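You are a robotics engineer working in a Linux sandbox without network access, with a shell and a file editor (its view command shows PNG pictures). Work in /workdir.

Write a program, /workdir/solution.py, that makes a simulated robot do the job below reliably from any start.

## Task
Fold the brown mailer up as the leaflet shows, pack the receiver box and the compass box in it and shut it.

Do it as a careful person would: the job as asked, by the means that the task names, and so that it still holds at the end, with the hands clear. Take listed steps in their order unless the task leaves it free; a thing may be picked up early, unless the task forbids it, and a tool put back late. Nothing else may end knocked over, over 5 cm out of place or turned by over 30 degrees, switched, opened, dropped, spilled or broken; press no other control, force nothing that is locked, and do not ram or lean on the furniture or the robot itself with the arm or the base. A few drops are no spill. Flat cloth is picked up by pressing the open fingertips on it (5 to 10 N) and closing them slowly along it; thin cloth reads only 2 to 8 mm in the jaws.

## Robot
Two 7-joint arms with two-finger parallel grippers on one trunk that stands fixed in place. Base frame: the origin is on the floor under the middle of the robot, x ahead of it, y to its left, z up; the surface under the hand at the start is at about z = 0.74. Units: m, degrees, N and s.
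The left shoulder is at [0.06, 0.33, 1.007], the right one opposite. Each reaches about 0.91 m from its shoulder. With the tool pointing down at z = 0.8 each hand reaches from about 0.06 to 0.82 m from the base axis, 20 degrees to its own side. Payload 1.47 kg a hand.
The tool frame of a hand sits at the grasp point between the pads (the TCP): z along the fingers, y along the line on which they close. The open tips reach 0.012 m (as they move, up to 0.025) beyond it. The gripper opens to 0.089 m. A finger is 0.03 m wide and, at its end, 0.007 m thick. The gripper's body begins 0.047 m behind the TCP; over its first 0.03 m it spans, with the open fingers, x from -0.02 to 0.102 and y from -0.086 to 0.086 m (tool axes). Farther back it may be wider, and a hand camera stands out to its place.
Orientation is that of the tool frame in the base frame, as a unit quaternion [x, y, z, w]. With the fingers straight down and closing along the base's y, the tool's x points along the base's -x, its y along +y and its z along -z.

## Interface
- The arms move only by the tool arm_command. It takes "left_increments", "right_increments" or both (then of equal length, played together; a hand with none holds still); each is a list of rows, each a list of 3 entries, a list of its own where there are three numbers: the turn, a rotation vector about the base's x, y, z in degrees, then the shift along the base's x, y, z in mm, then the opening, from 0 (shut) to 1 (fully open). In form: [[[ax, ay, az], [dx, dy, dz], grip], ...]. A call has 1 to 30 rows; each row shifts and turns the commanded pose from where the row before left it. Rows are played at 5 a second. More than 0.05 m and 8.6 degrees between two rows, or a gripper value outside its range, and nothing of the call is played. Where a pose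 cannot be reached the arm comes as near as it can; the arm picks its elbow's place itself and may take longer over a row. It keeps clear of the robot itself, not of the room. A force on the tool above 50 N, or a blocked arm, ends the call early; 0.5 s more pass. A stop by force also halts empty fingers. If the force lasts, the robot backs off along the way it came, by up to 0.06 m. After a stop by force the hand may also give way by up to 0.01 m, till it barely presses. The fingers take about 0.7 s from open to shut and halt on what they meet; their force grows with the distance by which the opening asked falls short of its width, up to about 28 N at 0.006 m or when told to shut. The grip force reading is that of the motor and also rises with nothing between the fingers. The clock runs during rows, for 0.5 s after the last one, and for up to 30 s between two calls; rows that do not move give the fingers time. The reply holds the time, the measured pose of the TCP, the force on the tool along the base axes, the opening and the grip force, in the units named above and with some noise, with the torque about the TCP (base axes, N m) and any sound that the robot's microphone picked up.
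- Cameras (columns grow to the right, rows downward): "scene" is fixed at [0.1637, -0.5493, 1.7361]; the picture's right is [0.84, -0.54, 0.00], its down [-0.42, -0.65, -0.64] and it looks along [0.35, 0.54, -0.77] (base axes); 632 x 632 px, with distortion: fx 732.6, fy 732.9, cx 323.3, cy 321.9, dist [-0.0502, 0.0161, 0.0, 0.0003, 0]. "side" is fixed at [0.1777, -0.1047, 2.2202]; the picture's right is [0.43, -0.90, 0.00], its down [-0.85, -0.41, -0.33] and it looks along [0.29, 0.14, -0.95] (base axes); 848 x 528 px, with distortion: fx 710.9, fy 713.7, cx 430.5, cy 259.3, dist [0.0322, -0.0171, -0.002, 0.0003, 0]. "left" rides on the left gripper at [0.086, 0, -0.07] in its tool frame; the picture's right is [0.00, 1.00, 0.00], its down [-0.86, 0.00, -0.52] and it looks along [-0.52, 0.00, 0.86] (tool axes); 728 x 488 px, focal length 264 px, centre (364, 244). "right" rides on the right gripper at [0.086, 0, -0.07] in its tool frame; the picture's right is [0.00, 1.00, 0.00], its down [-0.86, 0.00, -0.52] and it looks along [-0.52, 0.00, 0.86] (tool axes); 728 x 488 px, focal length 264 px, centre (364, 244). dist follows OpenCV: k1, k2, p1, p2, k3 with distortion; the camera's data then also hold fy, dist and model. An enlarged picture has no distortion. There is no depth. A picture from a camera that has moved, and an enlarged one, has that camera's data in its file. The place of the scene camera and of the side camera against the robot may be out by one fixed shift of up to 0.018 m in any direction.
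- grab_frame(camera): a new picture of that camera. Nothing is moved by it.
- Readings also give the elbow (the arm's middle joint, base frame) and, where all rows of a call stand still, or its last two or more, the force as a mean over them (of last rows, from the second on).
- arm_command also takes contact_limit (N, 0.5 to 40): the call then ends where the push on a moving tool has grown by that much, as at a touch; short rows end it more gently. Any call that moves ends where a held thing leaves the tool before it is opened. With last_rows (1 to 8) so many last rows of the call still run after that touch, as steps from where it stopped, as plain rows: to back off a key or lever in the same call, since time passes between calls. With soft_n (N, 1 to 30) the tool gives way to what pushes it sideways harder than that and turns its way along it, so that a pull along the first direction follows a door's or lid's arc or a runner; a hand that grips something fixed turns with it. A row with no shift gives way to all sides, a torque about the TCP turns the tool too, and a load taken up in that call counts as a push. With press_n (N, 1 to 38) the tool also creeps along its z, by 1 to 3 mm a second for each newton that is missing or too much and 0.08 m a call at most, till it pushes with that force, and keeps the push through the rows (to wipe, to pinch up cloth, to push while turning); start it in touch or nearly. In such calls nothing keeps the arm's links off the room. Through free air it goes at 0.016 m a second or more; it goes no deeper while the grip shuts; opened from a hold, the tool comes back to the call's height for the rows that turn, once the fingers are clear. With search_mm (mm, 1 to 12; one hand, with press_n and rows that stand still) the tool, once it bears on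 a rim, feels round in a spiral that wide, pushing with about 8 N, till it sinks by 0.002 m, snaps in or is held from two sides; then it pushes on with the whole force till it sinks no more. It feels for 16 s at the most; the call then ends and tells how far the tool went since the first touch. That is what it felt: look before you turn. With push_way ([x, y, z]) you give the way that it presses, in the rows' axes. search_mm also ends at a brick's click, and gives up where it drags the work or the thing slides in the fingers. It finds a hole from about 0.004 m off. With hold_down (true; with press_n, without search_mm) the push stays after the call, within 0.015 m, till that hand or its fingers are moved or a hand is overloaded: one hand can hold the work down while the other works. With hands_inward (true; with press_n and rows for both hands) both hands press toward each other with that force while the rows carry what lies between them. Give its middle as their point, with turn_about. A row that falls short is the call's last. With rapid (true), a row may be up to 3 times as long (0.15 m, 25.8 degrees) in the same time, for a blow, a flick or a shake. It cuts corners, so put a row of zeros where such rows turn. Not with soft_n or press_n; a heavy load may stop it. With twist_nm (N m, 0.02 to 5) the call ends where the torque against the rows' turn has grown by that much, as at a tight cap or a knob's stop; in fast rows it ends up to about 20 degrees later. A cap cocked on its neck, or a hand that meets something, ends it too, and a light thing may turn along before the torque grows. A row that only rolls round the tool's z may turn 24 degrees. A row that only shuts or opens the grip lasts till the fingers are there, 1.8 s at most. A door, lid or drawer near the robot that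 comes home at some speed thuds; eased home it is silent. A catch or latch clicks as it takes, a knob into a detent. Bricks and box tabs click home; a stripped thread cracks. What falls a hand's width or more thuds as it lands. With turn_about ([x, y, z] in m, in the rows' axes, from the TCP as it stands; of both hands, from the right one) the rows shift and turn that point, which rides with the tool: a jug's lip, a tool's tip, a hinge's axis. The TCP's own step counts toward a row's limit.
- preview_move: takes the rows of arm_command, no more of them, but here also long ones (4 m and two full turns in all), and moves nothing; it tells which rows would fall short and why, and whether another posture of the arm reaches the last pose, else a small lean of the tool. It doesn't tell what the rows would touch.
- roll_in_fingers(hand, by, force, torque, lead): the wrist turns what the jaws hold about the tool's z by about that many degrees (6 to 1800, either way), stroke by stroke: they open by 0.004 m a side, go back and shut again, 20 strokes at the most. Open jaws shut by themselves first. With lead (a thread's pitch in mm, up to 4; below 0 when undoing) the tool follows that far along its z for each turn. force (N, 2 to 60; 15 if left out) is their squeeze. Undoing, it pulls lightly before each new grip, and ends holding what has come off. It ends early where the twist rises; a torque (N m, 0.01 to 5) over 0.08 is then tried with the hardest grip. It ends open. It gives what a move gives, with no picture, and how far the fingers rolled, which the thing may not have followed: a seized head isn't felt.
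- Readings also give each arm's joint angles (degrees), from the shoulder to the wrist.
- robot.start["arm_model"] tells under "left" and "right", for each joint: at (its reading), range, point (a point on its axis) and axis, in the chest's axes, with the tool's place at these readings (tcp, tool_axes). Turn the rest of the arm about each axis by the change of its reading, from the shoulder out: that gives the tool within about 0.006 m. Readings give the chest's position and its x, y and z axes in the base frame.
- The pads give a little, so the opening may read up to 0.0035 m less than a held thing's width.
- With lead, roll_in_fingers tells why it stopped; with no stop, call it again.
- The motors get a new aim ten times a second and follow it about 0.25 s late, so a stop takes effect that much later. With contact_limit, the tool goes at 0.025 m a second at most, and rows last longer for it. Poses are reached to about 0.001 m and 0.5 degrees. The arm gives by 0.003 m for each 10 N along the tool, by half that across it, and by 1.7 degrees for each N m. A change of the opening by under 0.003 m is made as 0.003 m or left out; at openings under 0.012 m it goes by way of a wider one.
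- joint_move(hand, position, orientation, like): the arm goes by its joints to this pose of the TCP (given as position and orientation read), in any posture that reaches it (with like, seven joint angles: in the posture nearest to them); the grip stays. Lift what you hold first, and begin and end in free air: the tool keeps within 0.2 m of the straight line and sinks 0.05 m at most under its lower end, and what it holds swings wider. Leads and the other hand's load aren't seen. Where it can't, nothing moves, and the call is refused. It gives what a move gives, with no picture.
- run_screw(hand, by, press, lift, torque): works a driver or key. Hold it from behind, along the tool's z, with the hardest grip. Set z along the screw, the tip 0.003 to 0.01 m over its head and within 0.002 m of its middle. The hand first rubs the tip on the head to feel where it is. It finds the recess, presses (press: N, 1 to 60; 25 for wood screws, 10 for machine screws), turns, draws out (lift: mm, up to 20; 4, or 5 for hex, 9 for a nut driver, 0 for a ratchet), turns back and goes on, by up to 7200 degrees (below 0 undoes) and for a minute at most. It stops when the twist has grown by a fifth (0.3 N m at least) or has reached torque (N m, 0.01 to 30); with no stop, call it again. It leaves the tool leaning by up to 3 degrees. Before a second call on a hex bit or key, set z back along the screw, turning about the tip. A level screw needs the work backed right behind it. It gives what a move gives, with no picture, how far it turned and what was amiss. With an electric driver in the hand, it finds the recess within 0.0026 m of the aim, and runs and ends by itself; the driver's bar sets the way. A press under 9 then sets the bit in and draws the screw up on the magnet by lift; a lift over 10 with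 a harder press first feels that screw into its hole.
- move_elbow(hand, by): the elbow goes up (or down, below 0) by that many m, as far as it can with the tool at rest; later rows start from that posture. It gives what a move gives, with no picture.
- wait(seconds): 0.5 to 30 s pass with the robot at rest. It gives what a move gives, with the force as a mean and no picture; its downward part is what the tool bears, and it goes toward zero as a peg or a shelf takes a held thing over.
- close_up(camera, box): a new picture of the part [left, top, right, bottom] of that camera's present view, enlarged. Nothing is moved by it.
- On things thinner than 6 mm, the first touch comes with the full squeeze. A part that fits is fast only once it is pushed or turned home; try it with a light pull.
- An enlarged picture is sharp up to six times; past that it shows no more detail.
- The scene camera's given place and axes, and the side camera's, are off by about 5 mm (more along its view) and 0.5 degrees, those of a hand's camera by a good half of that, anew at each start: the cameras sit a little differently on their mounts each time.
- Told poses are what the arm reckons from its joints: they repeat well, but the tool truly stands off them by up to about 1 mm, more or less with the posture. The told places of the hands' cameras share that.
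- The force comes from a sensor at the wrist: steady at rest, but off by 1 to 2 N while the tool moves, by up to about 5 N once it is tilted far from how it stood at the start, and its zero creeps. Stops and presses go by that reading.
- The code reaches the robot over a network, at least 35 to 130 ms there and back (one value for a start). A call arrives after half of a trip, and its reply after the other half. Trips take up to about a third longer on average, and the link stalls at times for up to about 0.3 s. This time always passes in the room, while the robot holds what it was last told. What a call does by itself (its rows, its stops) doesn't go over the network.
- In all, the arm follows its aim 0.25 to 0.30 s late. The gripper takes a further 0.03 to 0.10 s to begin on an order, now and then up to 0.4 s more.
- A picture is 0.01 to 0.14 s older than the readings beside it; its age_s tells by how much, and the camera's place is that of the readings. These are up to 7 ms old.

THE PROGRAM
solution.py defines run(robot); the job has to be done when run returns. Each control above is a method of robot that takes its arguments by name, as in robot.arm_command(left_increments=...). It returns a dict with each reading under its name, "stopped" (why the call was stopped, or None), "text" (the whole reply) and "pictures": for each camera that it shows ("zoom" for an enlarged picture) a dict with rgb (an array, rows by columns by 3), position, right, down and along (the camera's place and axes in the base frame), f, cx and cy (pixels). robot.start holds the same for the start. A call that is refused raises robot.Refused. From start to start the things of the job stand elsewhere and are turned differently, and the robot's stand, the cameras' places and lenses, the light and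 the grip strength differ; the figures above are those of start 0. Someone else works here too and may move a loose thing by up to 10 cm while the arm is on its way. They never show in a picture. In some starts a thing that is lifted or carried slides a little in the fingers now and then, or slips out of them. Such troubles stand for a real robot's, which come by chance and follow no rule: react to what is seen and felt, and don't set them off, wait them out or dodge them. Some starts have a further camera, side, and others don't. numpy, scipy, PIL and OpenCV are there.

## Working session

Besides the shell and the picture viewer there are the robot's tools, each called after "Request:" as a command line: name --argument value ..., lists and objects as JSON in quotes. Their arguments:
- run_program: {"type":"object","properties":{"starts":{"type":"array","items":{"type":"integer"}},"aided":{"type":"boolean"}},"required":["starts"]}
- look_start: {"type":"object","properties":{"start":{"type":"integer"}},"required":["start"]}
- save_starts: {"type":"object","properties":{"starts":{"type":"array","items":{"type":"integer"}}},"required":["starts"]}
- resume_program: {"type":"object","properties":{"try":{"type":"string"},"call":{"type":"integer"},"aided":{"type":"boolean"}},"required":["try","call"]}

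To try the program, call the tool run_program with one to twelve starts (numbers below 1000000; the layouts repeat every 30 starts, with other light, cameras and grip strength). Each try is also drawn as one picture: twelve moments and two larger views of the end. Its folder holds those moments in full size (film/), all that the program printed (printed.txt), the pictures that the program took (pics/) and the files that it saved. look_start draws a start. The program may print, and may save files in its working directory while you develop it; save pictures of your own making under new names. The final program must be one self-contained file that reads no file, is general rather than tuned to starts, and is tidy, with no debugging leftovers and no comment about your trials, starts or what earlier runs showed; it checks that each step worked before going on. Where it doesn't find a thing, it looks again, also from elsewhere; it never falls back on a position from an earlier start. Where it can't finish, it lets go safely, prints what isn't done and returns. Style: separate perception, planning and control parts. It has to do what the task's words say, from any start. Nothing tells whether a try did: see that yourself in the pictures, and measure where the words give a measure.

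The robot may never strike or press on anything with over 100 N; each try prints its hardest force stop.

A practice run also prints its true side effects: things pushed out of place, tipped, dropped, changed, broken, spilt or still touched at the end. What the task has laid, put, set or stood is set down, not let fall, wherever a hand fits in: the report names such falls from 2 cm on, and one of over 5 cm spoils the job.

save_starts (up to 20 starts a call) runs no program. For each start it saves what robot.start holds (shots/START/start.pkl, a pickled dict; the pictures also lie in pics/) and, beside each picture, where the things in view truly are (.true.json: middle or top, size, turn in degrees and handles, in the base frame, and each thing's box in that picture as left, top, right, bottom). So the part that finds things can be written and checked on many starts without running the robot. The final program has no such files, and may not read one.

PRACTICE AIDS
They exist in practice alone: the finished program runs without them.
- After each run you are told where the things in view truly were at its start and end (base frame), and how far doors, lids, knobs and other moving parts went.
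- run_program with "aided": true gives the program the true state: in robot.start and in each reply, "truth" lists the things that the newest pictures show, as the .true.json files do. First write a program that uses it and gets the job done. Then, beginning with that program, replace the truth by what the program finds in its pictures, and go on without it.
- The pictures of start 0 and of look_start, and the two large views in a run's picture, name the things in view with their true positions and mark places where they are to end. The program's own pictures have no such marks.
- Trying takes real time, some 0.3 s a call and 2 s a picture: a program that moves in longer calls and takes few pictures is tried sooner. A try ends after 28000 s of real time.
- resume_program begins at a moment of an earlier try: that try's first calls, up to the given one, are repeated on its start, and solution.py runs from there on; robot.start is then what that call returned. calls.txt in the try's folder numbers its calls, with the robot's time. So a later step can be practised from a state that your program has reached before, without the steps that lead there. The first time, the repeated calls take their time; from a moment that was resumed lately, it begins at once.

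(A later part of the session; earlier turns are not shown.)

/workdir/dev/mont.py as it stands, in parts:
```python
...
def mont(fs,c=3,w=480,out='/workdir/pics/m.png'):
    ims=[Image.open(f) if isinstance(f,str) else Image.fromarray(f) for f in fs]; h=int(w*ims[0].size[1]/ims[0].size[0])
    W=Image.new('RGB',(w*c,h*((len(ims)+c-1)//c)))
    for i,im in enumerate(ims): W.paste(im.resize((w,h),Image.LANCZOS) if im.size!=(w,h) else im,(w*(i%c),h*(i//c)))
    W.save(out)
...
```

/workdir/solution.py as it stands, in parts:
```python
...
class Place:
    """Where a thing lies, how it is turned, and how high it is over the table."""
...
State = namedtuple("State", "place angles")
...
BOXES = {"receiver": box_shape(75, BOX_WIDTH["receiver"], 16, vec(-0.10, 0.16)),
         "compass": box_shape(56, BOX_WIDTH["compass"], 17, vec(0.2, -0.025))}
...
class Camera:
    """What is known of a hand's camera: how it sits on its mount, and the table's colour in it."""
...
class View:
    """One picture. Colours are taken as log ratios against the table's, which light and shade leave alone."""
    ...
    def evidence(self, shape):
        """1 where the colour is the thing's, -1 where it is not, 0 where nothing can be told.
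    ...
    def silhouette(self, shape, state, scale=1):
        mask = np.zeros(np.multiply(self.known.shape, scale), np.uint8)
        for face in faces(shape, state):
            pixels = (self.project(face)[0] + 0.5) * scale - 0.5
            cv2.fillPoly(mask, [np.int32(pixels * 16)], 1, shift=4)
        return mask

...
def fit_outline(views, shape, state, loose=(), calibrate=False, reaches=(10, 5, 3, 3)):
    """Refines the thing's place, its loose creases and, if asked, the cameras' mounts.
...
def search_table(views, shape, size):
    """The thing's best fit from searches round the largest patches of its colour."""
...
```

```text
truly, at the start (base frame, m): brown mailer middle [0.528, -0.028, 0.741], turned 13.0 degrees; receiver box middle [0.564, 0.258, 0.748], turned 123.0 degrees; brown mailer inside top [0.527, -0.024, 0.743], turned 13.0 degrees; compass box middle [0.499, -0.367, 0.748], turned 51.0 degrees; brown mailer lid middle [0.49, 0.139, 0.741], turned to -0.0 degrees (shut 90.0, open 0.0); brown mailer left lid wing middle [0.389, 0.117, 0.741], turned to 0.0 degrees (shut 90.0, open 0.0); brown mailer back wall middle [0.509, 0.056, 0.741], turned to -0.0 degrees (shut 90.0, open 0.0); brown mailer left back ear middle [0.397, 0.03, 0.741], turned to 0.0 degrees (shut 90.0, open 0.0); brown mailer tuck flap middle [0.473, 0.217, 0.741], turned to -0.0 degrees (shut 90.0, open 0.0); brown mailer left front ear middle [0.434, -0.136, 0.741], turned to -0.0 degrees (shut 90.0, open 0.0); brown mailer right lid wing middle [0.591, 0.162, 0.741], turned to 0.0 degrees (shut 90.0, open 0.0); brown mailer left outer wall middle [0.408, -0.055, 0.741], turned to -0.0 degrees (shut 90.0, open 0.0); brown mailer right back ear middle [0.621, 0.08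, 0.741], turned to 0.0 degrees (shut 90.0, open 0.0); brown mailer left wall top middle [0.376, -0.062, 0.741], turned to -0.0 degrees (shut 90.0, open 0.0); brown mailer left inner wall middle [0.344, -0.069, 0.741], turned to -0.0 degrees (shut 90.0, open 0.0); brown mailer front wall middle [0.547, -0.111, 0.741], turned to 0.0 degrees (shut 90.0, open 0.0)
truly, at the end (base frame, m): brown mailer middle [0.513, -0.001, 0.741], turned -91.0 degrees; receiver box middle [0.51, 0.034, 0.751], turned 0.0 degrees; brown mailer inside top [0.517, -0.001, 0.743], turned -91.0 degrees; compass box middle [0.512, -0.031, 0.751], turned 178.0 degrees; brown mailer right wall top middle [0.511, -0.092, 0.801], turned to 89.1 degrees (shut 90.0, open 0.0); brown mailer left wall top middle [0.515, 0.089, 0.801], turned to 88.4 degrees (shut 90.0, open 0.0); brown mailer right front ear middle [0.479, -0.091, 0.77], turned to 89.5 degrees (shut 90.0, open 0.0); brown mailer left front ear middle [0.483, 0.089, 0.77], turned to 89.5 degrees (shut 90.0, open 0.0); brown mailer right outer wall middle [0.511, -0.095, 0.771], turned to 89.5 degrees (shut 90.0, open 0.0); brown mailer left outer wall middle [0.515, 0.092, 0.771], turned to 89.5 degrees (shut 90.0, open 0.0); brown mailer right inner wall middle [0.511, -0.088, 0.772], turned to 90.2 degrees (shut 90.0, open 0.0); brown mailer right lid wing middle [0.512, -0.084, 0.777], turned to 89.0 degrees (shut 90.0, open 0.0); brown mailer left inner wall middle [0.515, 0.085, 0.772], turned to 90.9 degrees (shut 90.0, open 0.0); brown mailer left lid wing middle [0.515, 0.081, 0.777], turned to 89.0 degrees (shut 90.0, open 0.0); brown mailer left back ear middle [0.546, 0.088, 0.769], turned to 89.5 degrees (shut 90.0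, open 0.0); ball bearing middle [0.695, -0.605, 0.763], turned -90.0 degrees
truly, parts that move: brown mailer lid turns from 90 (shut) to 0 (open) degrees: -0 at the start, -2.6 to 91.2 on the way, 91.2 at the end; brown mailer left lid wing turns from 90 (shut) to 0 (open) degrees: 0 at the start, -23 to 144.4 on the way, 89 at the end; brown mailer back wall turns from 90 (shut) to 0 (open) degrees: -0 at the start, -0 to 142.4 on the way, 91.2 at the end; brown mailer left back ear turns from 90 (shut) to 0 (open) degrees: 0 at the start, -13.3 to 149.7 on the way, 89.5 at the end; brown mailer tuck flap turns from 90 (shut) to 0 (open) degrees: -0 at the start, -0.6 to 110.7 on the way, 88.4 at the end; brown mailer left front ear turns from 90 (shut) to 0 (open) degrees: -0 at the start, -11.3 to 151.4 on the way, 89.5 at the end; brown mailer right lid wing turns from 90 (shut) to 0 (open) degrees: 0 at the start, 0 to 146.2 on the way, 89 at the end; brown mailer left outer wall turns from 90 (shut) to 0 (open) degrees: -0 at the start, -0 to 93.3 on the way, 89.5 at the end
The mailer is folded, packed and shut.

start 112: the program ran to its end; ended at 1357 s after 599 calls; force stops 0; side effects: none; picture: runs/077_start112/film.png
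truly, at the start (base frame, m): brown mailer middle [0.592, -0.025, 0.741], turned 18.0 degrees; receiver box middle [0.608, 0.302, 0.748], turned 55.0 degrees; brown mailer inside top [0.591, -0.021, 0.743], turned 18.0 degrees; compass box middle [0.549, -0.319, 0.748], turned 12.0 degrees; brown mailer left lid wing middle [0.441, 0.106, 0.741], turned to 0.0 degrees (shut 90.0, open 0.0); brown mailer lid middle [0.54, 0.138, 0.741], turned to -0.0 degrees (shut 90.0, open 0.0); brown mailer left back ear middle [0.457, 0.021, 0.741], turned to 0.0 degrees (shut 90.0, open 0.0); brown mailer left front ear middle [0.509, -0.14, 0.741], turned to -0.0 degrees (shut 90.0, open 0.0); brown mailer tuck flap middle [0.515, 0.214, 0.741], turned to -0.0 degrees (shut 90.0, open 0.0); brown mailer left inner wall middle [0.414, -0.083, 0.741], turned to 0.0 degrees (shut 90.0, open 0.0); brown mailer left wall top middle [0.444, -0.073, 0.741], turned to 0.0 degrees (shut 90.0, open 0.0); brown mailer back wall middle [0.566, 0.057, 0.741], turned to -0.0 degrees (shut 90.0, open 0.0); brown mailer left outer wall middle [0.475, -0.062, 0.741], turned to -0.0 degrees (shut 90.0, open 0.0); brown mailer right lid wing middle [0.638, 0.17, 0.741], turned to 0.0 degrees (shut 90.0, open 0.0); brown mailer front wall middle [0.619, -0.106, 0.741], turned to 0.0 degrees (shut 90.0, open 0.0); brown mailer right back ear middle [0.676, 0.091, 0.741], turned to 0.0 degrees (shut 90.0, open 0.0)
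truly, at the end (base frame, m): brown mailer middle [0.512, -0.05, 0.741], turned -90.0 degrees; receiver box middle [0.512, -0.016, 0.751], turned 0.0 degrees; brown mailer inside top [0.516, -0.05, 0.743], turned -90.0 degrees; compass box middle [0.507, -0.08, 0.751], turned 179.0 degrees; brown mailer right wall top middle [0.512, -0.14, 0.801], turned to 88.6 degrees (shut 90.0, open 0.0); brown mailer right front ear middle [0.48, -0.14, 0.77], turned to 89.5 degrees (shut 90.0, open 0.0); brown mailer right outer wall middle [0.512, -0.144, 0.771], turned to 89.5 degrees (shut 90.0, open 0.0); brown mailer right inner wall middle [0.512, -0.137, 0.772], turned to 90.7 degrees (shut 90.0, open 0.0); brown mailer right lid wing middle [0.512, -0.133, 0.777], turned to 89.0 degrees (shut 90.0, open 0.0); brown mailer right back ear middle [0.543, -0.141, 0.769], turned to 89.5 degrees (shut 90.0, open 0.0); brown mailer lid middle [0.513, -0.05, 0.798], turned to 91.2 degrees (shut 90.0, open 0.0); brown mailer front wall middle [0.456, -0.05, 0.771], turned to 89.2 degrees (shut 90.0, open 0.0); brown mailer tuck flap middle [0.459, -0.05, 0.77], turned to 88.4 degrees (shut 90.0, open 0.0); brown mailer left wall top middle [0.513, 0.04, 0.801], turned to 87.9 degrees (shut 90.0, open 0.0); ball bearing middle [0.745, -0.555, 0.763], turned -90.0 degrees; brown mailer left front ear middle [0.481, 0.04, 0.77], turned to 89.5 degrees (shut 90.0, open 0.0)
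truly, parts that move: brown mailer left lid wing turns from 90 (shut) to 0 (open) degrees: 0 at the start, -22.5 to 143.2 on the way, 89 at the end; brown mailer lid turns from 90 (shut) to 0 (open) degrees: -0 at the start, -2 to 91.2 on the way, 91.2 at the end; brown mailer left back ear turns from 90 (shut) to 0 (open) degrees: 0 at the start, -13.4 to 149.9 on the way, 89.5 at the end; brown mailer left front ear turns from 90 (shut) to 0 (open) degrees: -0 at the start, -11.2 to 150.1 on the way, 89.5 at the end; brown mailer tuck flap turns from 90 (shut) to 0 (open) degrees: -0 at the start, -0.5 to 110.7 on the way, 88.4 at the end; brown mailer left inner wall turns from 90 (shut) to 0 (open) degrees: 0 at the start, 0 to 109.3 on the way, 91.4 at the end; brown mailer left wall top turns from 90 (shut) to 0 (open) degrees: 0 at the start, 0 to 98.6 on the way, 87.9 at the end; brown mailer back wall turns from 90 (shut) to 0 (open) degrees: -0 at the start, -0 to 142.5 on the way, 91.2 at the end
The mailer is folded, packed and shut.

start 113: the program ran to its end; ended at 405 s after 242 calls; force stops 0; side effects: none; picture: runs/077_start113/film.png
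truly, at the start (base frame, m): brown mailer middle [0.581, -0.112, 0.741], turned -16.0 degrees; receiver box middle [0.606, 0.23, 0.748], turned -83.0 degrees; brown mailer inside top [0.582, -0.108, 0.743], turned -16.0 degrees; compass box middle [0.655, -0.371, 0.748], turned -64.0 degrees; brown mailer left lid wing middle [0.527, 0.081, 0.741], turned to 0.0 degrees (shut 90.0, open 0.0); brown mailer left back ear middle [0.493, 0.0, 0.741], turned to 0.0 degrees (shut 90.0, open 0.0); brown mailer left inner wall middle [0.4, -0.061, 0.741], turned to -0.0 degrees (shut 90.0, open 0.0); brown mailer left wall top middle [0.431, -0.07, 0.741], turned to -0.0 degrees (shut 90.0, open 0.0); brown mailer lid middle [0.627, 0.052, 0.741], turned to -0.0 degrees (shut 90.0, open 0.0); brown mailer left outer wall middle [0.463, -0.079, 0.741], turned to -0.0 degrees (shut 90.0, open 0.0); brown mailer tuck flap middle [0.649, 0.13, 0.741], turned to -0.0 degrees (shut 90.0, open 0.0); brown mailer back wall middle [0.604, -0.029, 0.741], turned to -0.0 degrees (shut 90.0, open 0.0); brown mailer left front ear middle [0.448, -0.163, 0.741], turned to -0.0 degrees (shut 90.0, open 0.0); brown mailer right lid wing middle [0.727, 0.025, 0.741], turned to 0.0 degrees (shut 90.0, open 0.0); brown mailer right back ear middle [0.715, -0.061, 0.741], turned to 0.0 degrees (shut 90.0, open 0.0); brown mailer front wall middle [0.558, -0.195, 0.741], turned to 0.0 degrees (shut 90.0, open 0.0)
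truly, at the end (base frame, m): brown mailer middle [0.581, -0.112, 0.741], turned -16.0 degrees; receiver box middle [0.606, 0.23, 0.748], turned -83.0 degrees; brown mailer inside top [0.582, -0.108, 0.743], turned -16.0 degrees; compass box middle [0.655, -0.371, 0.748], turned -64.0 degrees; brown mailer left front ear middle [0.448, -0.163, 0.741], turned to -0.0 degrees (shut 90.0, open 0.0); brown mailer front wall middle [0.558, -0.195, 0.741], turned to 0.0 degrees (shut 90.0, open 0.0); brown mailer right front ear middle [0.669, -0.224, 0.741], turned to -0.0 degrees (shut 90.0, open 0.0); brown mailer left outer wall middle [0.463, -0.079, 0.741], turned to -0.0 degrees (shut 90.0, open 0.0); brown mailer left wall top middle [0.431, -0.07, 0.741], turned to -0.0 degrees (shut 90.0, open 0.0); brown mailer left lid wing middle [0.527, 0.081, 0.741], turned to 0.0 degrees (shut 90.0, open 0.0); brown mailer left inner wall middle [0.4, -0.061, 0.741], turned to -0.0 degrees (shut 90.0, open 0.0); brown mailer tuck flap middle [0.649, 0.13, 0.741], turned to -0.0 degrees (shut 90.0, open 0.0)
truly, parts that move: brown mailer left lid wing turns from 90 (shut) to 0 (open) degrees: 0 at the start, 0 to 0 on the way, 0 at the end; brown mailer left back ear turns from 90 (shut) to 0 (open) degrees: 0 at the start, 0 to 0 on the way, 0 at the end; brown mailer left inner wall turns from 90 (shut) to 0 (open) degrees: -0 at the start, -0 to -0 on the way, -0 at the end; brown mailer left wall top turns from 90 (shut) to 0 (open) degrees: -0 at the start, -0 to -0 on the way, -0 at the end; brown mailer lid turns from 90 (shut) to 0 (open) degrees: -0 at the start, -0 to -0 on the way, -0 at the end; brown mailer left outer wall turns from 90 (shut) to 0 (open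) degrees: -0 at the start, -0 to -0 on the way, -0 at the end; brown mailer tuck flap turns from 90 (shut) to 0 (open) degrees: -0 at the start, -0 to -0 on the way, -0 at the end; brown mailer back wall turns from 90 (shut) to 0 (open) degrees: -0 at the start, -0 to -0 on the way, -0 at the end
Trying to find the things: the compass box was not found.
Trying to find the things: the compass box was not found.
Trying to find the things: the compass box was not found.
Trying to find the things: the compass box was not found.
Trying to find the things: the compass box was not found.
Trying to find the things: the compass box was not found.
Not done: find the things; move the receiver box out of the way; move the compass box out of the way; slide the blank within reach; raise the front wall; turn the blank; raise the back wall; move the mailer in from the edge; fold in a left ear; fold in a left ear; fold in a right ear; fold in a right ear; roll the left side wall; roll the right side wall; pack the receiver box; pack the compass box; fold the tuck flap; fold the left wing; fold the right wing; shut the lid.

start 118: the program ran to its end; ended at 1395 s after 637 calls; force stops 0; side effects: none; picture: runs/077_start118/film.png
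truly, at the start (base frame, m): brown mailer middle [0.548, -0.045, 0.741], turned -112.0 degrees; receiver box middle [0.64, 0.268, 0.748], turned -14.0 degrees; brown mailer inside top [0.552, -0.046, 0.743], turned -112.0 degrees; compass box middle [0.669, -0.378, 0.748], turned -64.0 degrees; brown mailer right inner wall middle [0.479, -0.22, 0.741], turned to 0.0 degrees (shut 90.0, open 0.0); brown mailer right wall top middle [0.49, -0.19, 0.741], turned to 0.0 degrees (shut 90.0, open 0.0); brown mailer right front ear middle [0.427, -0.12, 0.741], turned to -0.0 degrees (shut 90.0, open 0.0); brown mailer right outer wall middle [0.503, -0.159, 0.741], turned to -0.0 degrees (shut 90.0, open 0.0); brown mailer right back ear middle [0.584, -0.183, 0.741], turned to 0.0 degrees (shut 90.0, open 0.0); brown mailer front wall middle [0.468, -0.013, 0.741], turned to 0.0 degrees (shut 90.0, open 0.0); brown mailer back wall middle [0.628, -0.077, 0.741], turned to -0.0 degrees (shut 90.0, open 0.0); red plug middle [0.792, 0.66, 0.746], turned -180.0 degrees; brown mailer right lid wing middle [0.669, -0.205, 0.741], turned to 0.0 degrees (shut 90.0, open 0.0)
truly, at the end (base frame, m): brown mailer middle [0.533, -0.002, 0.741], turned -88.0 degrees; receiver box middle [0.534, 0.035, 0.751], turned -178.0 degrees; brown mailer inside top [0.537, -0.001, 0.743], turned -88.0 degrees; compass box middle [0.534, -0.032, 0.751], turned 2.0 degrees; brown mailer right wall top middle [0.536, -0.092, 0.801], turned to 90.0 degrees (shut 90.0, open 0.0); brown mailer left wall top middle [0.53, 0.089, 0.801], turned to 88.3 degrees (shut 90.0, open 0.0); brown mailer right front ear middle [0.505, -0.093, 0.77], turned to 89.5 degrees (shut 90.0, open 0.0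); brown mailer left front ear middle [0.499, 0.087, 0.77], turned to 89.5 degrees (shut 90.0, open 0.0); brown mailer right outer wall middle [0.537, -0.095, 0.771], turned to 89.5 degrees (shut 90.0, open 0.0); brown mailer left outer wall middle [0.53, 0.092, 0.771], turned to 89.5 degrees (shut 90.0, open 0.0); brown mailer right inner wall middle [0.536, -0.088, 0.772], turned to 89.3 degrees (shut 90.0, open 0.0); brown mailer right lid wing middle [0.537, -0.084, 0.777], turned to 89.7 degrees (shut 90.0, open 0.0); brown mailer left inner wall middle [0.531, 0.085, 0.772], turned to 91.0 degrees (shut 90.0, open 0.0); brown mailer left lid wing middle [0.531, 0.081, 0.777], turned to 89.0 degrees (shut 90.0, open 0.0); brown mailer left back ear middle [0.561, 0.09, 0.769], turned to 89.5 degrees (shut 90.0, open 0.0); brown mailer right back ear middle [0.568, -0.091, 0.769], turned to 89.5 degrees (shut 90.0, open 0.0)
truly, parts that move: brown mailer right inner wall turns from 90 (shut) to 0 (open) degrees: 0 at the start, 0 to 108.2 on the way, 89.3 at the end; brown mailer right wall top turns from 90 (shut) to 0 (open) degrees: 0 at the start, -0.7 to 99.3 on the way, 90 at the end; brown mailer right front ear turns from 90 (shut) to 0 (open) degrees: -0 at the start, -13.3 to 152.2 on the way, 89.5 at the end; brown mailer right outer wall turns from 90 (shut) to 0 (open) degrees: -0 at the start, -0 to 90.4 on the way, 89.5 at the end; brown mailer right back ear turns from 90 (shut) to 0 (open) degrees: 0 at the start, -13.3 to 153.9 on the way, 89.5 at the end; brown mailer front wall turns from 90 (shut) to 0 (open) degrees: 0 at the start, 0 to 141.2 on the way, 89.4 at the end; brown mailer back wall turns from 90 (shut) to 0 (open) degrees: -0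 at the start, -0 to 142.4 on the way, 91 at the end; brown mailer right lid wing turns from 90 (shut) to 0 (open) degrees: 0 at the start, 0 to 150.3 on the way, 89.7 at the end
Trying to pack the compass box: the compass box slipped out.
The mailer is folded, packed and shut.
```

```bash
cd /workdir && ls runs/077_start113/pics | grep png | head -14 | tr '\n' ' '; cat > dev/views.py <<'EOF'
import glob,os,json
from PIL import Image
def files(run,hand=''):
    return sorted([f for f in glob.glob(f'/workdir/runs/{run}/pics/*{hand}.png') if 'left' in f or 'right' in f],key=lambda f:int(os.path.basename(f).split('_')[0]))
def load(f):
    d=json.load(open(f[:-4]+'.json')); d['rgb']=np.array(Image.open(f).convert('RGB')); return d
NOBODY=np.array([[0,0,9000,1.]])
EOF
python3 - <<'EOF'
exec(open('solution.py').read()); exec(open('dev/views.py').read())
np.set_printoptions(precision=3,suppress=True)
fs=files('077_start113','right')[1:6]; cam=Camera(); ims=[]
for f in fs:
    d=load(f); v=View(d,cam,NOBODY)
    fit=search_table([v],BOXES['compass'],50); p=fit.state.place
    st=State(Place(655,-371,-64),{})
    g=fit_outline([v],BOXES['compass'],st)
    m=v.silhouette(BOXES['compass'],st)>0
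    print(os.path.basename(f),round(p.x),round(p.y),round(p.yaw),fit.found,round(fit.share,2),'| at truth',g.found,round(g.share,2), m.sum(), np.percentile(v.colour[m],(25,50,75),axis=0).ravel() if m.any() else '', cam.table)
    e=v.evidence(BOXES['compass'])
    ims+= [d['rgb'], np.uint8(np.dstack([e*127+128]*3))]
sys=__import__('sys'); sys.path.insert(0,'dev'); from mont import mont
mont(ims[:4],2,600)
EOF
```

```text
000_left.png 000_right.png 000_scene.png 000_side.png 005_left.png 010_right.png 015_left.png 019_left.png 024_right.png 028_right.png 032_left.png 035_right.png 039_left.png 042_right.png 010_right.png 331 18 85 14 0.35 | at truth 51 0.98 1487 [ 0.233 -0.103  0.517 -0.048  0.795 -0.003] (array([-0.035, -0.075]), np.float32(5.1361384))
024_right.png 415 18 75 16 0.4 | at truth 0 0.0 2901 [ 0.055 -0.031  0.064  0.001  0.087  0.013] (array([-0.035, -0.075]), np.float32(5.1361384))
028_right.png 652 -364 26 10 1.0 | at truth 11 1.0 504 [ 0.855 -0.169  0.936 -0.14   0.965 -0.119] (array([-0.035, -0.075]), np.float32(5.1361384))
035_right.png 329 46 -178 16 0.38 | at truth 52 0.98 1509 [ 0.186 -0.099  0.502 -0.044  0.796 -0.003] (array([-0.035, -0.075]), np.float32(5.1361384))
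042_right.png 401 17 -92 17 0.4 | at truth 42 0.98 1720 [ 0.215 -0.151  0.569 -0.061  0.927 -0.003] (array([-0.035, -0.075]), np.float32(5.1361384))
```

View /workdir/pics/m.png

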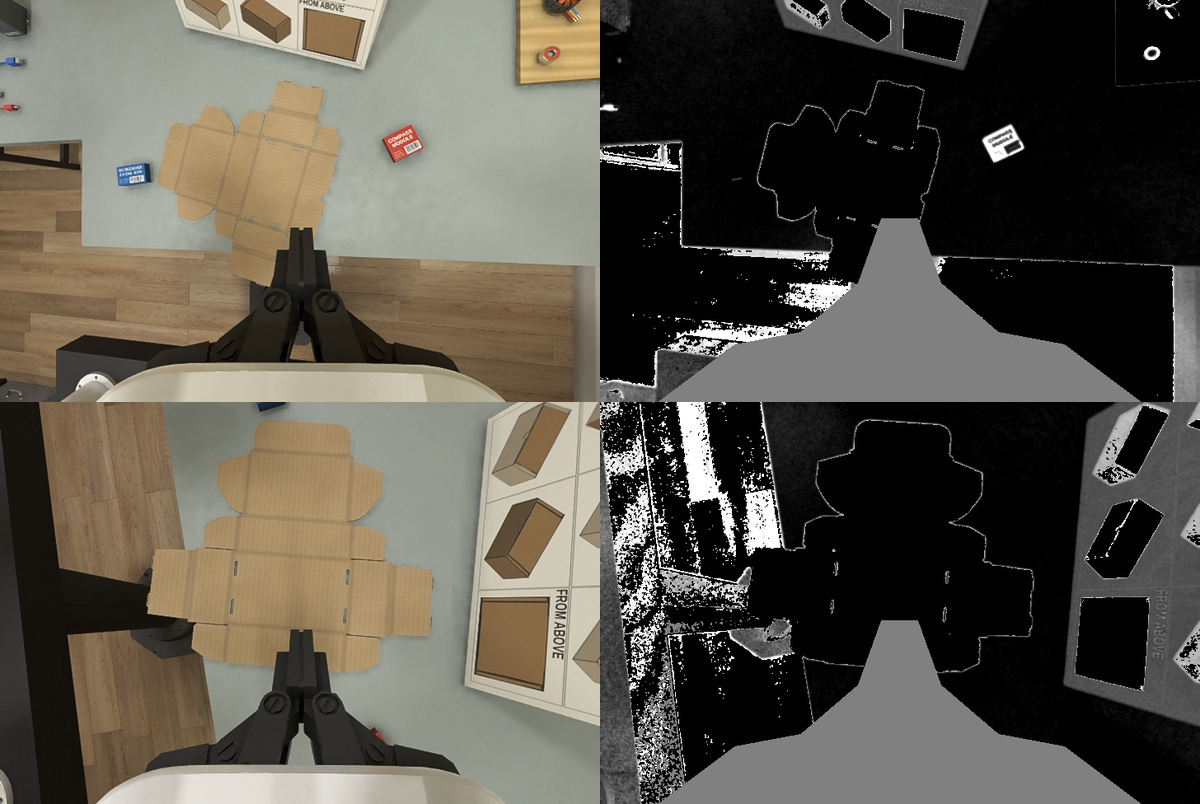

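```bash
cd /workdir && ls && wc -l src/* solution.py && cmp solution.py final_v2.py && echo same
```

```text
__pycache__
b.sh
dev
final.sh
final_v1.py
final_v2.py
pics
runs
shots
solution.py
src
src_bak1
src_bak58
src_bak61
src_bak64
src_bak72
start0
util_truth.py
   119 src/a_geometry.py
   358 src/b_perception.py
   462 src/c_plan.py
   289 src/d_control.py
   546 src/e_job.py
    10 src/script.py
    83 src/z_dev.py
  1744 solution.py
  3611 total
same
```

```bash
cd /workdir && cat src/b_perception.py
```

```text
# ======================================================================================
# Perception: the things' outlines are fitted to the hand cameras' pictures
# ======================================================================================

Panel = namedtuple("Panel", "parent hinge outward outline")
Shape = namedtuple("Shape", "panels thickness tint vivid")
State = namedtuple("State", "place angles")
Fit = namedtuple("Fit", "state found share")


def both_halves(*half):
    return np.array([*half, *[(-x, y) for x, y in reversed(half)]], float)


def strip(x0, x1, y0, y1):
    return np.array([(x0, -y0), (x1, -y1), (x1, y1), (x0, y0)], float)


def mailer_panels():
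    panels = {
        "base": Panel(None, 0, None, strip(-HALF_LENGTH, HALF_LENGTH, HALF_WIDTH, HALF_WIDTH)),
        "front": Panel("base", HALF_WIDTH, -Y, both_halves((90, -56.5), (90, -115.2), (11, -115.2), (9, -109), (4, -105))),
        "back": Panel("base", HALF_WIDTH, Y, both_halves((90, 56.5), (90, 115.5))),
        "lid": Panel("back", HALF_WIDTH + WALL, Y, both_halves((82, 115.5), (82, 225))),
        "tuck": Panel("lid", HALF_WIDTH + WALL + LID, Y, both_halves((76.5, 225), (76.5, 257), (74.5, 266), (66, 274), (55, 277))),
    }
    ear = np.array([(90, 58), (138, 58), (142, 63), (142, 97), (116, 111), (90, 113)], float)
    wing = np.array([(82, 218), (131.3, 200.5), (131.3, 164), (121, 147), (108, 132), (94, 121.5), (82, 118)], float)
    top, inner = HALF_LENGTH + WALL, HALF_LENGTH + WALL + WALL_TOP
    tabbed = both_halves((53.5, inner), (50.5, 215.5), (40, 215.5), (38, 218.3), (21, 218.3), (19, 215.5))[:, ::-1]
    for hand, side in SIDE.items():
        for name, parent, hinge, outline in (
                ("front ear", "front", EAR_X, ear * (1, -1)), ("back ear", "back", EAR_X, ear), ("wing", "lid", WING_X, wing),
                ("wall", "base", HALF_LENGTH, strip(HALF_LENGTH, top, 57, 57)),
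                ("top", hand + " wall", top, strip(top, inner, 53.5, 53.5)),
                ("inner", hand + " top", inner, tabbed)):
            panels[f"{hand} {name}"] = Panel(parent, hinge, X * side, outline * (side, 1))
    return panels


def box_shape(length, width, height, tint):
    return Shape({"base": Panel(None, 0, None, strip(-length / 2, length / 2, width / 2, width / 2))}, height, tint, True)


MAILER = Shape(mailer_panels(), CARD, vec(0.20, -0.26), False)
BOX_WIDTH = {"receiver": 45, "compass": 52}
BOXES = {"receiver": box_shape(75, BOX_WIDTH["receiver"], 16, vec(-0.10, 0.16)),
         "compass": box_shape(56, BOX_WIDTH["compass"], 17, vec(0.2, -0.025))}


def panel_frames(shape, state):
    """For each panel, the turn and the shift that bring it from the flat blank to where it is."""
    frames = {}
    for name, panel in shape.panels.items():
        R, t = frames[panel.parent] if panel.parent else (state.place.R, state.place.origin)
        if state.angles.get(name):
            crease = panel.outward * panel.hinge + UP * CARD / 2
            fold = turn(np.cross(panel.outward, UP), state.angles[name])
            R, t = R @ fold, t + R @ (crease - fold @ crease)
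        frames[name] = R, t
    return frames


def faces(shape, state):
    """The polygons that bound the thing."""
    for name, (R, t) in panel_frames(shape, state).items():
        outline = shape.panels[name].outline
        under = np.c_[outline, np.zeros(len(outline))] @ R.T + t
        over = under + R[:, 2] * shape.thickness
        yield under
        yield over
        yield from np.stack([under, over, np.roll(over, 1, 0), np.roll(under, 1, 0)], axis=1)


def rim(shape, spacing):
    """Points round each panel's two faces in the flat blank: panel numbers, points and tangents."""
    numbers, points, tangents = [], [], []
    for number, panel in enumerate(shape.panels.values()):
        for a, b in zip(panel.outline, np.roll(panel.outline, 1, 0)):
            count = round(np.linalg.norm(b - a) / spacing)
            for share, z in product((np.arange(count) + 0.5) / max(count, 1), (0, shape.thickness)):
                numbers.append(number)
                points.append((*(a + share * (b - a)), z))
                tangents.append((*unit(b - a), 0))
    return np.array(numbers), np.array(points), np.array(tangents)


def posed(shape, state, numbers, points):
    R, t = map(np.array, zip(*panel_frames(shape, state).values()))
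    return np.einsum("nij,nj->ni", R[numbers], points) + t[numbers]


def sampled(image, pixels):
    """The image's values at these places, zero outside it."""
    flat = pixels.reshape(len(pixels), -1, 2).astype(np.float32)
    return cv2.remap(image, flat, None, cv2.INTER_LINEAR).reshape(pixels.shape[:-1])


class Camera:
    """What is known of a hand's camera: how it sits on its mount, and the table's colour in it."""

    def __init__(self):
        self.mount, self.table = np.zeros(6), None


class View:
    """One picture. Colours are taken as log ratios against the table's, which light and shade leave alone."""

    def __init__(self, picture, camera, bodies):
        self.camera, self.f = camera, picture["f"]
        self.centre = vec(picture["cx"], picture["cy"]) - 0.5
        self.eye = np.array(picture["position"]) * 1000
        self.axes = Rotation.from_matrix([picture[axis] for axis in ("right", "down", "along")]).as_matrix()
        logs = np.log(cv2.GaussianBlur(picture["rgb"].astype(np.float32), (0, 0), 0.6) + 4)
        light, colour = logs[..., 1], logs[..., ::2] - logs[..., 1:2]
        ground = self.ground(light.shape)
        self.known = (light > 3) & ~self.hidden(light.shape, bodies)
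        if camera.table is None:
            middle = self.known & (np.abs(ground[..., :2] - (650, 0)) < (170, 450)).all(axis=2) & (light > 4)
            camera.table = self.commonest(colour[middle]), np.median(light[middle])
        table, brightness = camera.table
        for reach in (0.07, 0.04):
            near = self.known & (light > brightness - 0.7) & (np.linalg.norm(colour - table, axis=2) < reach)
            table = colour[near].mean(axis=0) if near.sum() > 3000 else table
        self.colour, self.light = colour - np.float32(table), light - brightness

    @staticmethod
    def commonest(colours):
        counts, reds, blues = np.histogram2d(*colours.T, bins=30, range=((-0.18, 0.12), (-0.25, 0.05)))
        red, blue = np.unravel_index(cv2.GaussianBlur(counts, (0, 0), 1.5).argmax(), counts.shape)
        return vec(reds[red], blues[blue]) + 0.005

    def frame(self, mount=None):
        mount = self.camera.mount if mount is None else mount
        return self.eye + mount[:3] @ self.axes, Rotation.from_rotvec(mount[3:], degrees=True).as_matrix() @ self.axes

    def project(self, points, mount=None):
        """The points' pixels and depths."""
        eye, axes = self.frame(mount)
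        local = (points - eye) @ axes.T
        depth = np.maximum(local[..., 2], 20)
        return self.centre + self.f * local[..., :2] / depth[..., None], depth

    def ground(self, size):
        """Where each pixel's ray meets the table's plane."""
        eye, axes = self.frame()
        rows, columns = np.indices(size)
        rays = np.dstack([(columns - self.centre[0]) / self.f, (rows - self.centre[1]) / self.f, np.ones(size)]) @ axes
        return eye + rays * ((eye[2] - TABLE) / np.maximum(-rays[..., 2:], 1e-3))

    def hidden(self, size, bodies):
        """The pixels that the hand's own shut fingers or the given spheres cover."""
        mask = np.zeros(size, np.uint8)
        cv2.fillPoly(mask, [np.int32(both_halves((22, 22), (50, 100), (120, 160), (200, 175), (300, 250)) + self.centre)], 1)
        for pixel, depth, radius in zip(*self.project(bodies[:, :3]), bodies[:, 3]):
            if depth > radius:
                cv2.circle(mask, tuple(map(int, pixel)), int(self.f * radius / depth), 1, -1)
        return mask > 0

    def confined(self, edge):
        """This view without what lies before the table's edge, where the floor may look like card."""
        self.known &= self.ground(self.known.shape)[..., 0] > edge + 5
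        return self

    def bare(self):
        """Where the table itself shows."""
        smooth = cv2.GaussianBlur(self.colour, (0, 0), 1)
        return np.float32(self.known & (np.linalg.norm(smooth, axis=2) < 0.05) & (self.light > -0.9))

    def evidence(self, shape):
        """1 where the colour is the thing's, -1 where it is not, 0 where nothing can be told.
        A vivid thing is mostly stronger than its tint, and ends where its colour has fallen off."""
        tint = shape.tint
        share = self.colour @ np.float32(tint / (tint @ tint))
        stray = np.abs(self.colour @ np.float32(unit((-tint[1], tint[0]))))
        share[stray > 0.05 + 0.45 * np.linalg.norm(tint) * np.abs(share)] = 0
        if shape.vivid:
            share /= np.maximum(1, 0.8 * cv2.dilate(cv2.medianBlur(share, 3), np.ones((7, 7))))
        return np.clip(2 * share - 1, -1, 1) * self.known

    def silhouette(self, shape, state, scale=1):
        mask = np.zeros(np.multiply(self.known.shape, scale), np.uint8)
        for face in faces(shape, state):
            pixels = (self.project(face)[0] + 0.5) * scale - 0.5
            cv2.fillPoly(mask, [np.int32(pixels * 16)], 1, shift=4)
        return mask

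    def contour(self, shape, state, spacing=5):
        """The points of the rim that lie on the thing's outline, with their pixels and outward normals."""
        numbers, points, tangents = rim(shape, spacing)
        pixels = self.project(posed(shape, state, numbers, points))[0]
        along = self.project(posed(shape, state, numbers, points + tangents))[0] - pixels
        normals = along[:, ::-1] * (1, -1) / np.maximum(np.linalg.norm(along, axis=1, keepdims=True), 1e-6)
        probes = pixels[:, None] + normals[:, None] * vec(-4, -2, -0.6, 0.6, 2, 4)[:, None]
        covered = sampled(np.float32(self.silhouette(shape, state, 3)), (probes + 0.5) * 3 - 0.5) > 0.5
        outward = covered[:, 1:3].all(axis=1) & ~covered[:, 3:].any(axis=1)
        inward = covered[:, 3:5].all(axis=1) & ~covered[:, :3].any(axis=1)
        normals[inward] *= -1
        keep = outward | inward
        return numbers[keep], points[keep], pixels[keep], normals[keep]


def find_edges(evidence, pixels, normals, reach):
    """How far along each normal the thing ends, whether it was found to, and whether that could be told."""
    offsets = np.arange(-reach - 3, reach + 3.1, 0.5)
    profiles = sampled(evidence, pixels[:, None] + normals[:, None] * offsets[:, None])
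    windows = np.lib.stride_tricks.sliding_window_view(profiles, 13, axis=1)
    drops = windows[..., :6].mean(axis=2) - windows[..., 7:].mean(axis=2)
    best = (drops - 0.02 * np.abs(offsets[6:-6])).argmax(axis=1)
    rows = np.arange(len(best))
    where = offsets[best + 6] + windows[rows, best, 3:10].sum(axis=1) / 4
    return where, drops[rows, best] > 1.2, (windows[:, 2 * reach] != 0).all(axis=1)


def fit_outline(views, shape, state, loose=(), calibrate=False, reaches=(10, 5, 3, 3)):
    """Refines the thing's place, its loose creases and, if asked, the cameras' mounts.
    The unknowns are x, y, yaw, a bias common to all edges, the creases' angles and the mounts."""
    cameras = list(dict.fromkeys(view.camera for view in views)) if calibrate else []
    evidence = [view.evidence(shape) for view in views]
    angles = [state.angles.get(name, 0) for name in loose]
    prior = np.r_[state.place.x, state.place.y, state.place.yaw, 0, angles, np.zeros(6 * len(cameras))]
    spread = np.r_[30, 30, 10, 0.1, [3] * len(loose), [0.7, 0.7, 1.5, 0.08, 0.08, 0.08] * len(cameras)]
    values = np.r_[prior[:4 + len(loose)], *(camera.mount for camera in cameras)]

    def unpack(v):
        guess = State(Place(*v[:3], state.place.height), {**state.angles, **dict(zip(loose, v[4:]))})
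        return guess, dict(zip(cameras, v[4 + len(loose):].reshape(-1, 6)))

    def misfit(v):
        guess, mounts = unpack(v)
        errors = [(v - prior) / spread]
        for view, numbers, points, normals, edges in matches:
            pixels = view.project(posed(shape, guess, numbers, points), mounts.get(view.camera))[0]
            error = ((pixels - edges) * normals).sum(axis=1) + v[3]
            errors.append(error / (1 + (2 * error / reach) ** 2) ** 0.35)
        return np.concatenate(errors)

    for reach in reaches:
        matches, tested = [], 0
        for view, image in zip(views, evidence):
            numbers, points, pixels, normals = view.contour(shape, unpack(values)[0])
            if len(numbers):
                where, found, told = find_edges(image, pixels, normals, reach)
                matches.append((view, numbers[found], points[found], normals[found], (pixels + normals * where[:, None])[found]))
                tested += (found | told).sum()
        values = least_squares(misfit, values, x_scale=np.minimum(spread, 1), max_nfev=6).x
        for camera, mount in unpack(values)[1].items():
            camera.mount = mount
    close = int((np.abs(misfit(values)[len(values):]) < 1.2).sum())
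    return Fit(unpack(values)[0], close, close / max(tested, 1))


def search_place(views, shape, state, span, yaw_span, step):
    """The place within these spans at which the thing's outline suits the pictures best."""
    size = max(np.abs(panel.outline).max() for panel in shape.panels.values())
    shifts = np.array([(x, y, 0) for x in steps(-span[0], span[0], step) for y in steps(-span[1], span[1], step)])
    yaws = steps(-yaw_span, yaw_span, np.degrees(1.3 * step / size))
    scores = np.zeros((len(yaws), len(shifts)))
    for view in views:
        numbers, points, _, normals = view.contour(shape, state, size / 14)
        if not len(numbers):
            continue
        image, middles = view.evidence(shape), posed(shape, state, numbers, points) - state.place.origin
        outward = normals @ view.frame()[1][:2] * step * 0.8
        for (row, yaw), side in product(enumerate(yaws), (-1, 1)):
            probes = (middles + side * outward) @ turn(UP, yaw).T + state.place.origin
            scores[row] -= side * sampled(image, view.project(shifts[:, None] + probes)[0]).sum(axis=1)
    yaw, shift = np.unravel_index(scores.argmax(), scores.shape)
    return state._replace(place=Place(*(state.place.origin + shifts[shift])[:2], state.place.yaw + yaws[yaw], state.place.height))


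def merit(fit):
    return fit.share * min(fit.found, 60)


def search_table(views, shape, size):
    """The thing's best fit from searches round the largest patches of its colour."""
    reach = Table.GRID[:150, 35:-35] + UP * shape.thickness
    seen = np.max([sampled(view.evidence(shape), view.project(reach)[0]) for view in views], axis=0)
    patches, fits = cv2.GaussianBlur(np.maximum(seen, 0), (0, 0), size / 3 / Table.CELL), []
    while len(fits) < 4 and not any(fit.share > 0.75 and fit.found > 20 for fit in fits):
        spot = reach.reshape(-1, 3)[patches.argmax()]
        patches[np.linalg.norm(reach - spot, axis=2) < size] = 0
        state = search_place(views, shape, State(Place(*spot[:2], 0), {}), (size / 2, size / 2), 180, 3 + size / 25)
        fits.append(fit_outline(views, shape, state))
    return max(fits, key=merit)


def search_box(views, shape, place, span):
    """A box's best fit within span of this place. Its length and width may be much alike, so both ways are tried."""
    place = search_place(views, shape, State(place, {}), (span, span), 90, 6).place
    return max((fit_outline(views, shape, State(place.moved(0, 0, yaw), {})) for yaw in (0, 90)), key=merit)


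def search_mailer(views, state):
    """The state of a mailer that has been moved. Its outline changes as it turns, so several turns are tried."""
    guesses = [state._replace(place=state.place.moved(0, 0, yaw)) for yaw in (0, -30, 30)]
    guesses = [search_place(views, MAILER, guess, (120, 120), 20, 12) for guess in guesses]
    guesses = [search_place(views, MAILER, guess, (30, 30), 12, 6) for guess in guesses]
    return max((fit_outline(views, MAILER, guess) for guess in guesses), key=lambda fit: fit.found).state


def spot_inside(view, shape, mailer):
    """Where a box shows between the mailer's walls, in its frame; None unless all of it is there."""
    grid = np.stack(np.meshgrid(np.arange(-130, 131), np.arange(-90, 91), [CARD + shape.thickness]), -1)[:, :, 0]
    seen = sampled(cv2.GaussianBlur(view.evidence(shape), (0, 0), 1.5), view.project(mailer.point(grid))[0]) > 0.5
    within = (np.abs(grid[..., :2]) < (HALF_LENGTH, HALF_WIDTH + 5)).all(axis=2)
    top = np.prod(np.ptp(shape.panels["base"].outline, axis=0))
    log(f'inside {seen[within].sum() / top:.2f} {seen[~within].sum() / top:.2f}', *([] if not seen.any() else [np.percentile(grid[seen], (3, 97), axis=0).mean(axis=0)]))
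    if seen[within].sum() < 0.2 * top or seen[~within].sum() > 0.15 * top:
        return None
    return np.percentile(grid[seen & within], (3, 97), axis=0).mean(axis=0) * (1, 1, 0)


def search_angle(views, shape, state, name, angles):
    """The one of these angles at which the crease suits the pictures best."""
    evidence = [view.evidence(shape) for view in views]

    def score(angle):
        guess = state._replace(angles={**state.angles, name: angle})
        return sum(image[view.silhouette(shape, guess) > 0].sum() for view, image in zip(views, evidence))
    return max(angles, key=score)


class Table:
    """A map of the table top from above."""
    CELL = 4.0
    GRID = np.stack(np.meshgrid(np.arange(200, 1000, CELL), np.arange(-700, 700, CELL), [TABLE], indexing="ij"), -1)[:, :, 0]

    def __init__(self, views):
        self.bare = np.max([sampled(view.bare(), view.project(self.GRID)[0]) for view in views], axis=0) > 0.6
        rows = self.bare[:, np.abs(self.GRID[0, :, 1]) < 420].sum(axis=1)
        rise = np.convolve(rows, (1, 1, 1, 0, -1, -1, -1), "same")
        self.edge = self.GRID[np.argmax(rise[:90]), 0, 0]

    def cells(self, points):
        return np.int32(np.round((np.asarray(points)[..., 1::-1] - self.GRID[0, 0, 1::-1]) / self.CELL))

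    def cover(self, polygons):
        mask = np.zeros(self.bare.shape, np.uint8)
        for polygon in polygons:
            cv2.fillPoly(mask, [self.cells(polygon)], 1)
        return mask > 0

    def distance(self, mask):
        """For each cell, how far the nearest cell of the mask is."""
        return cv2.distanceTransform(np.uint8(~mask), cv2.DIST_L2, 5) * self.CELL

    def at(self, values, points):
        return sampled(values, self.cells(points)[:, None])[:, 0]

    def clear(self, things):
        """Notes that these things may be moved: what else is not bare table is in the way."""
        movable = self.distance(self.cover(face for thing in things for face in faces(*thing))) < 14
        taken = ~self.bare & ~movable & (self.GRID[..., 0] > self.edge + 8)
        self.room = self.distance(cv2.morphologyEx(np.uint8(taken), cv2.MORPH_OPEN, np.ones((3, 3))) > 0)
```

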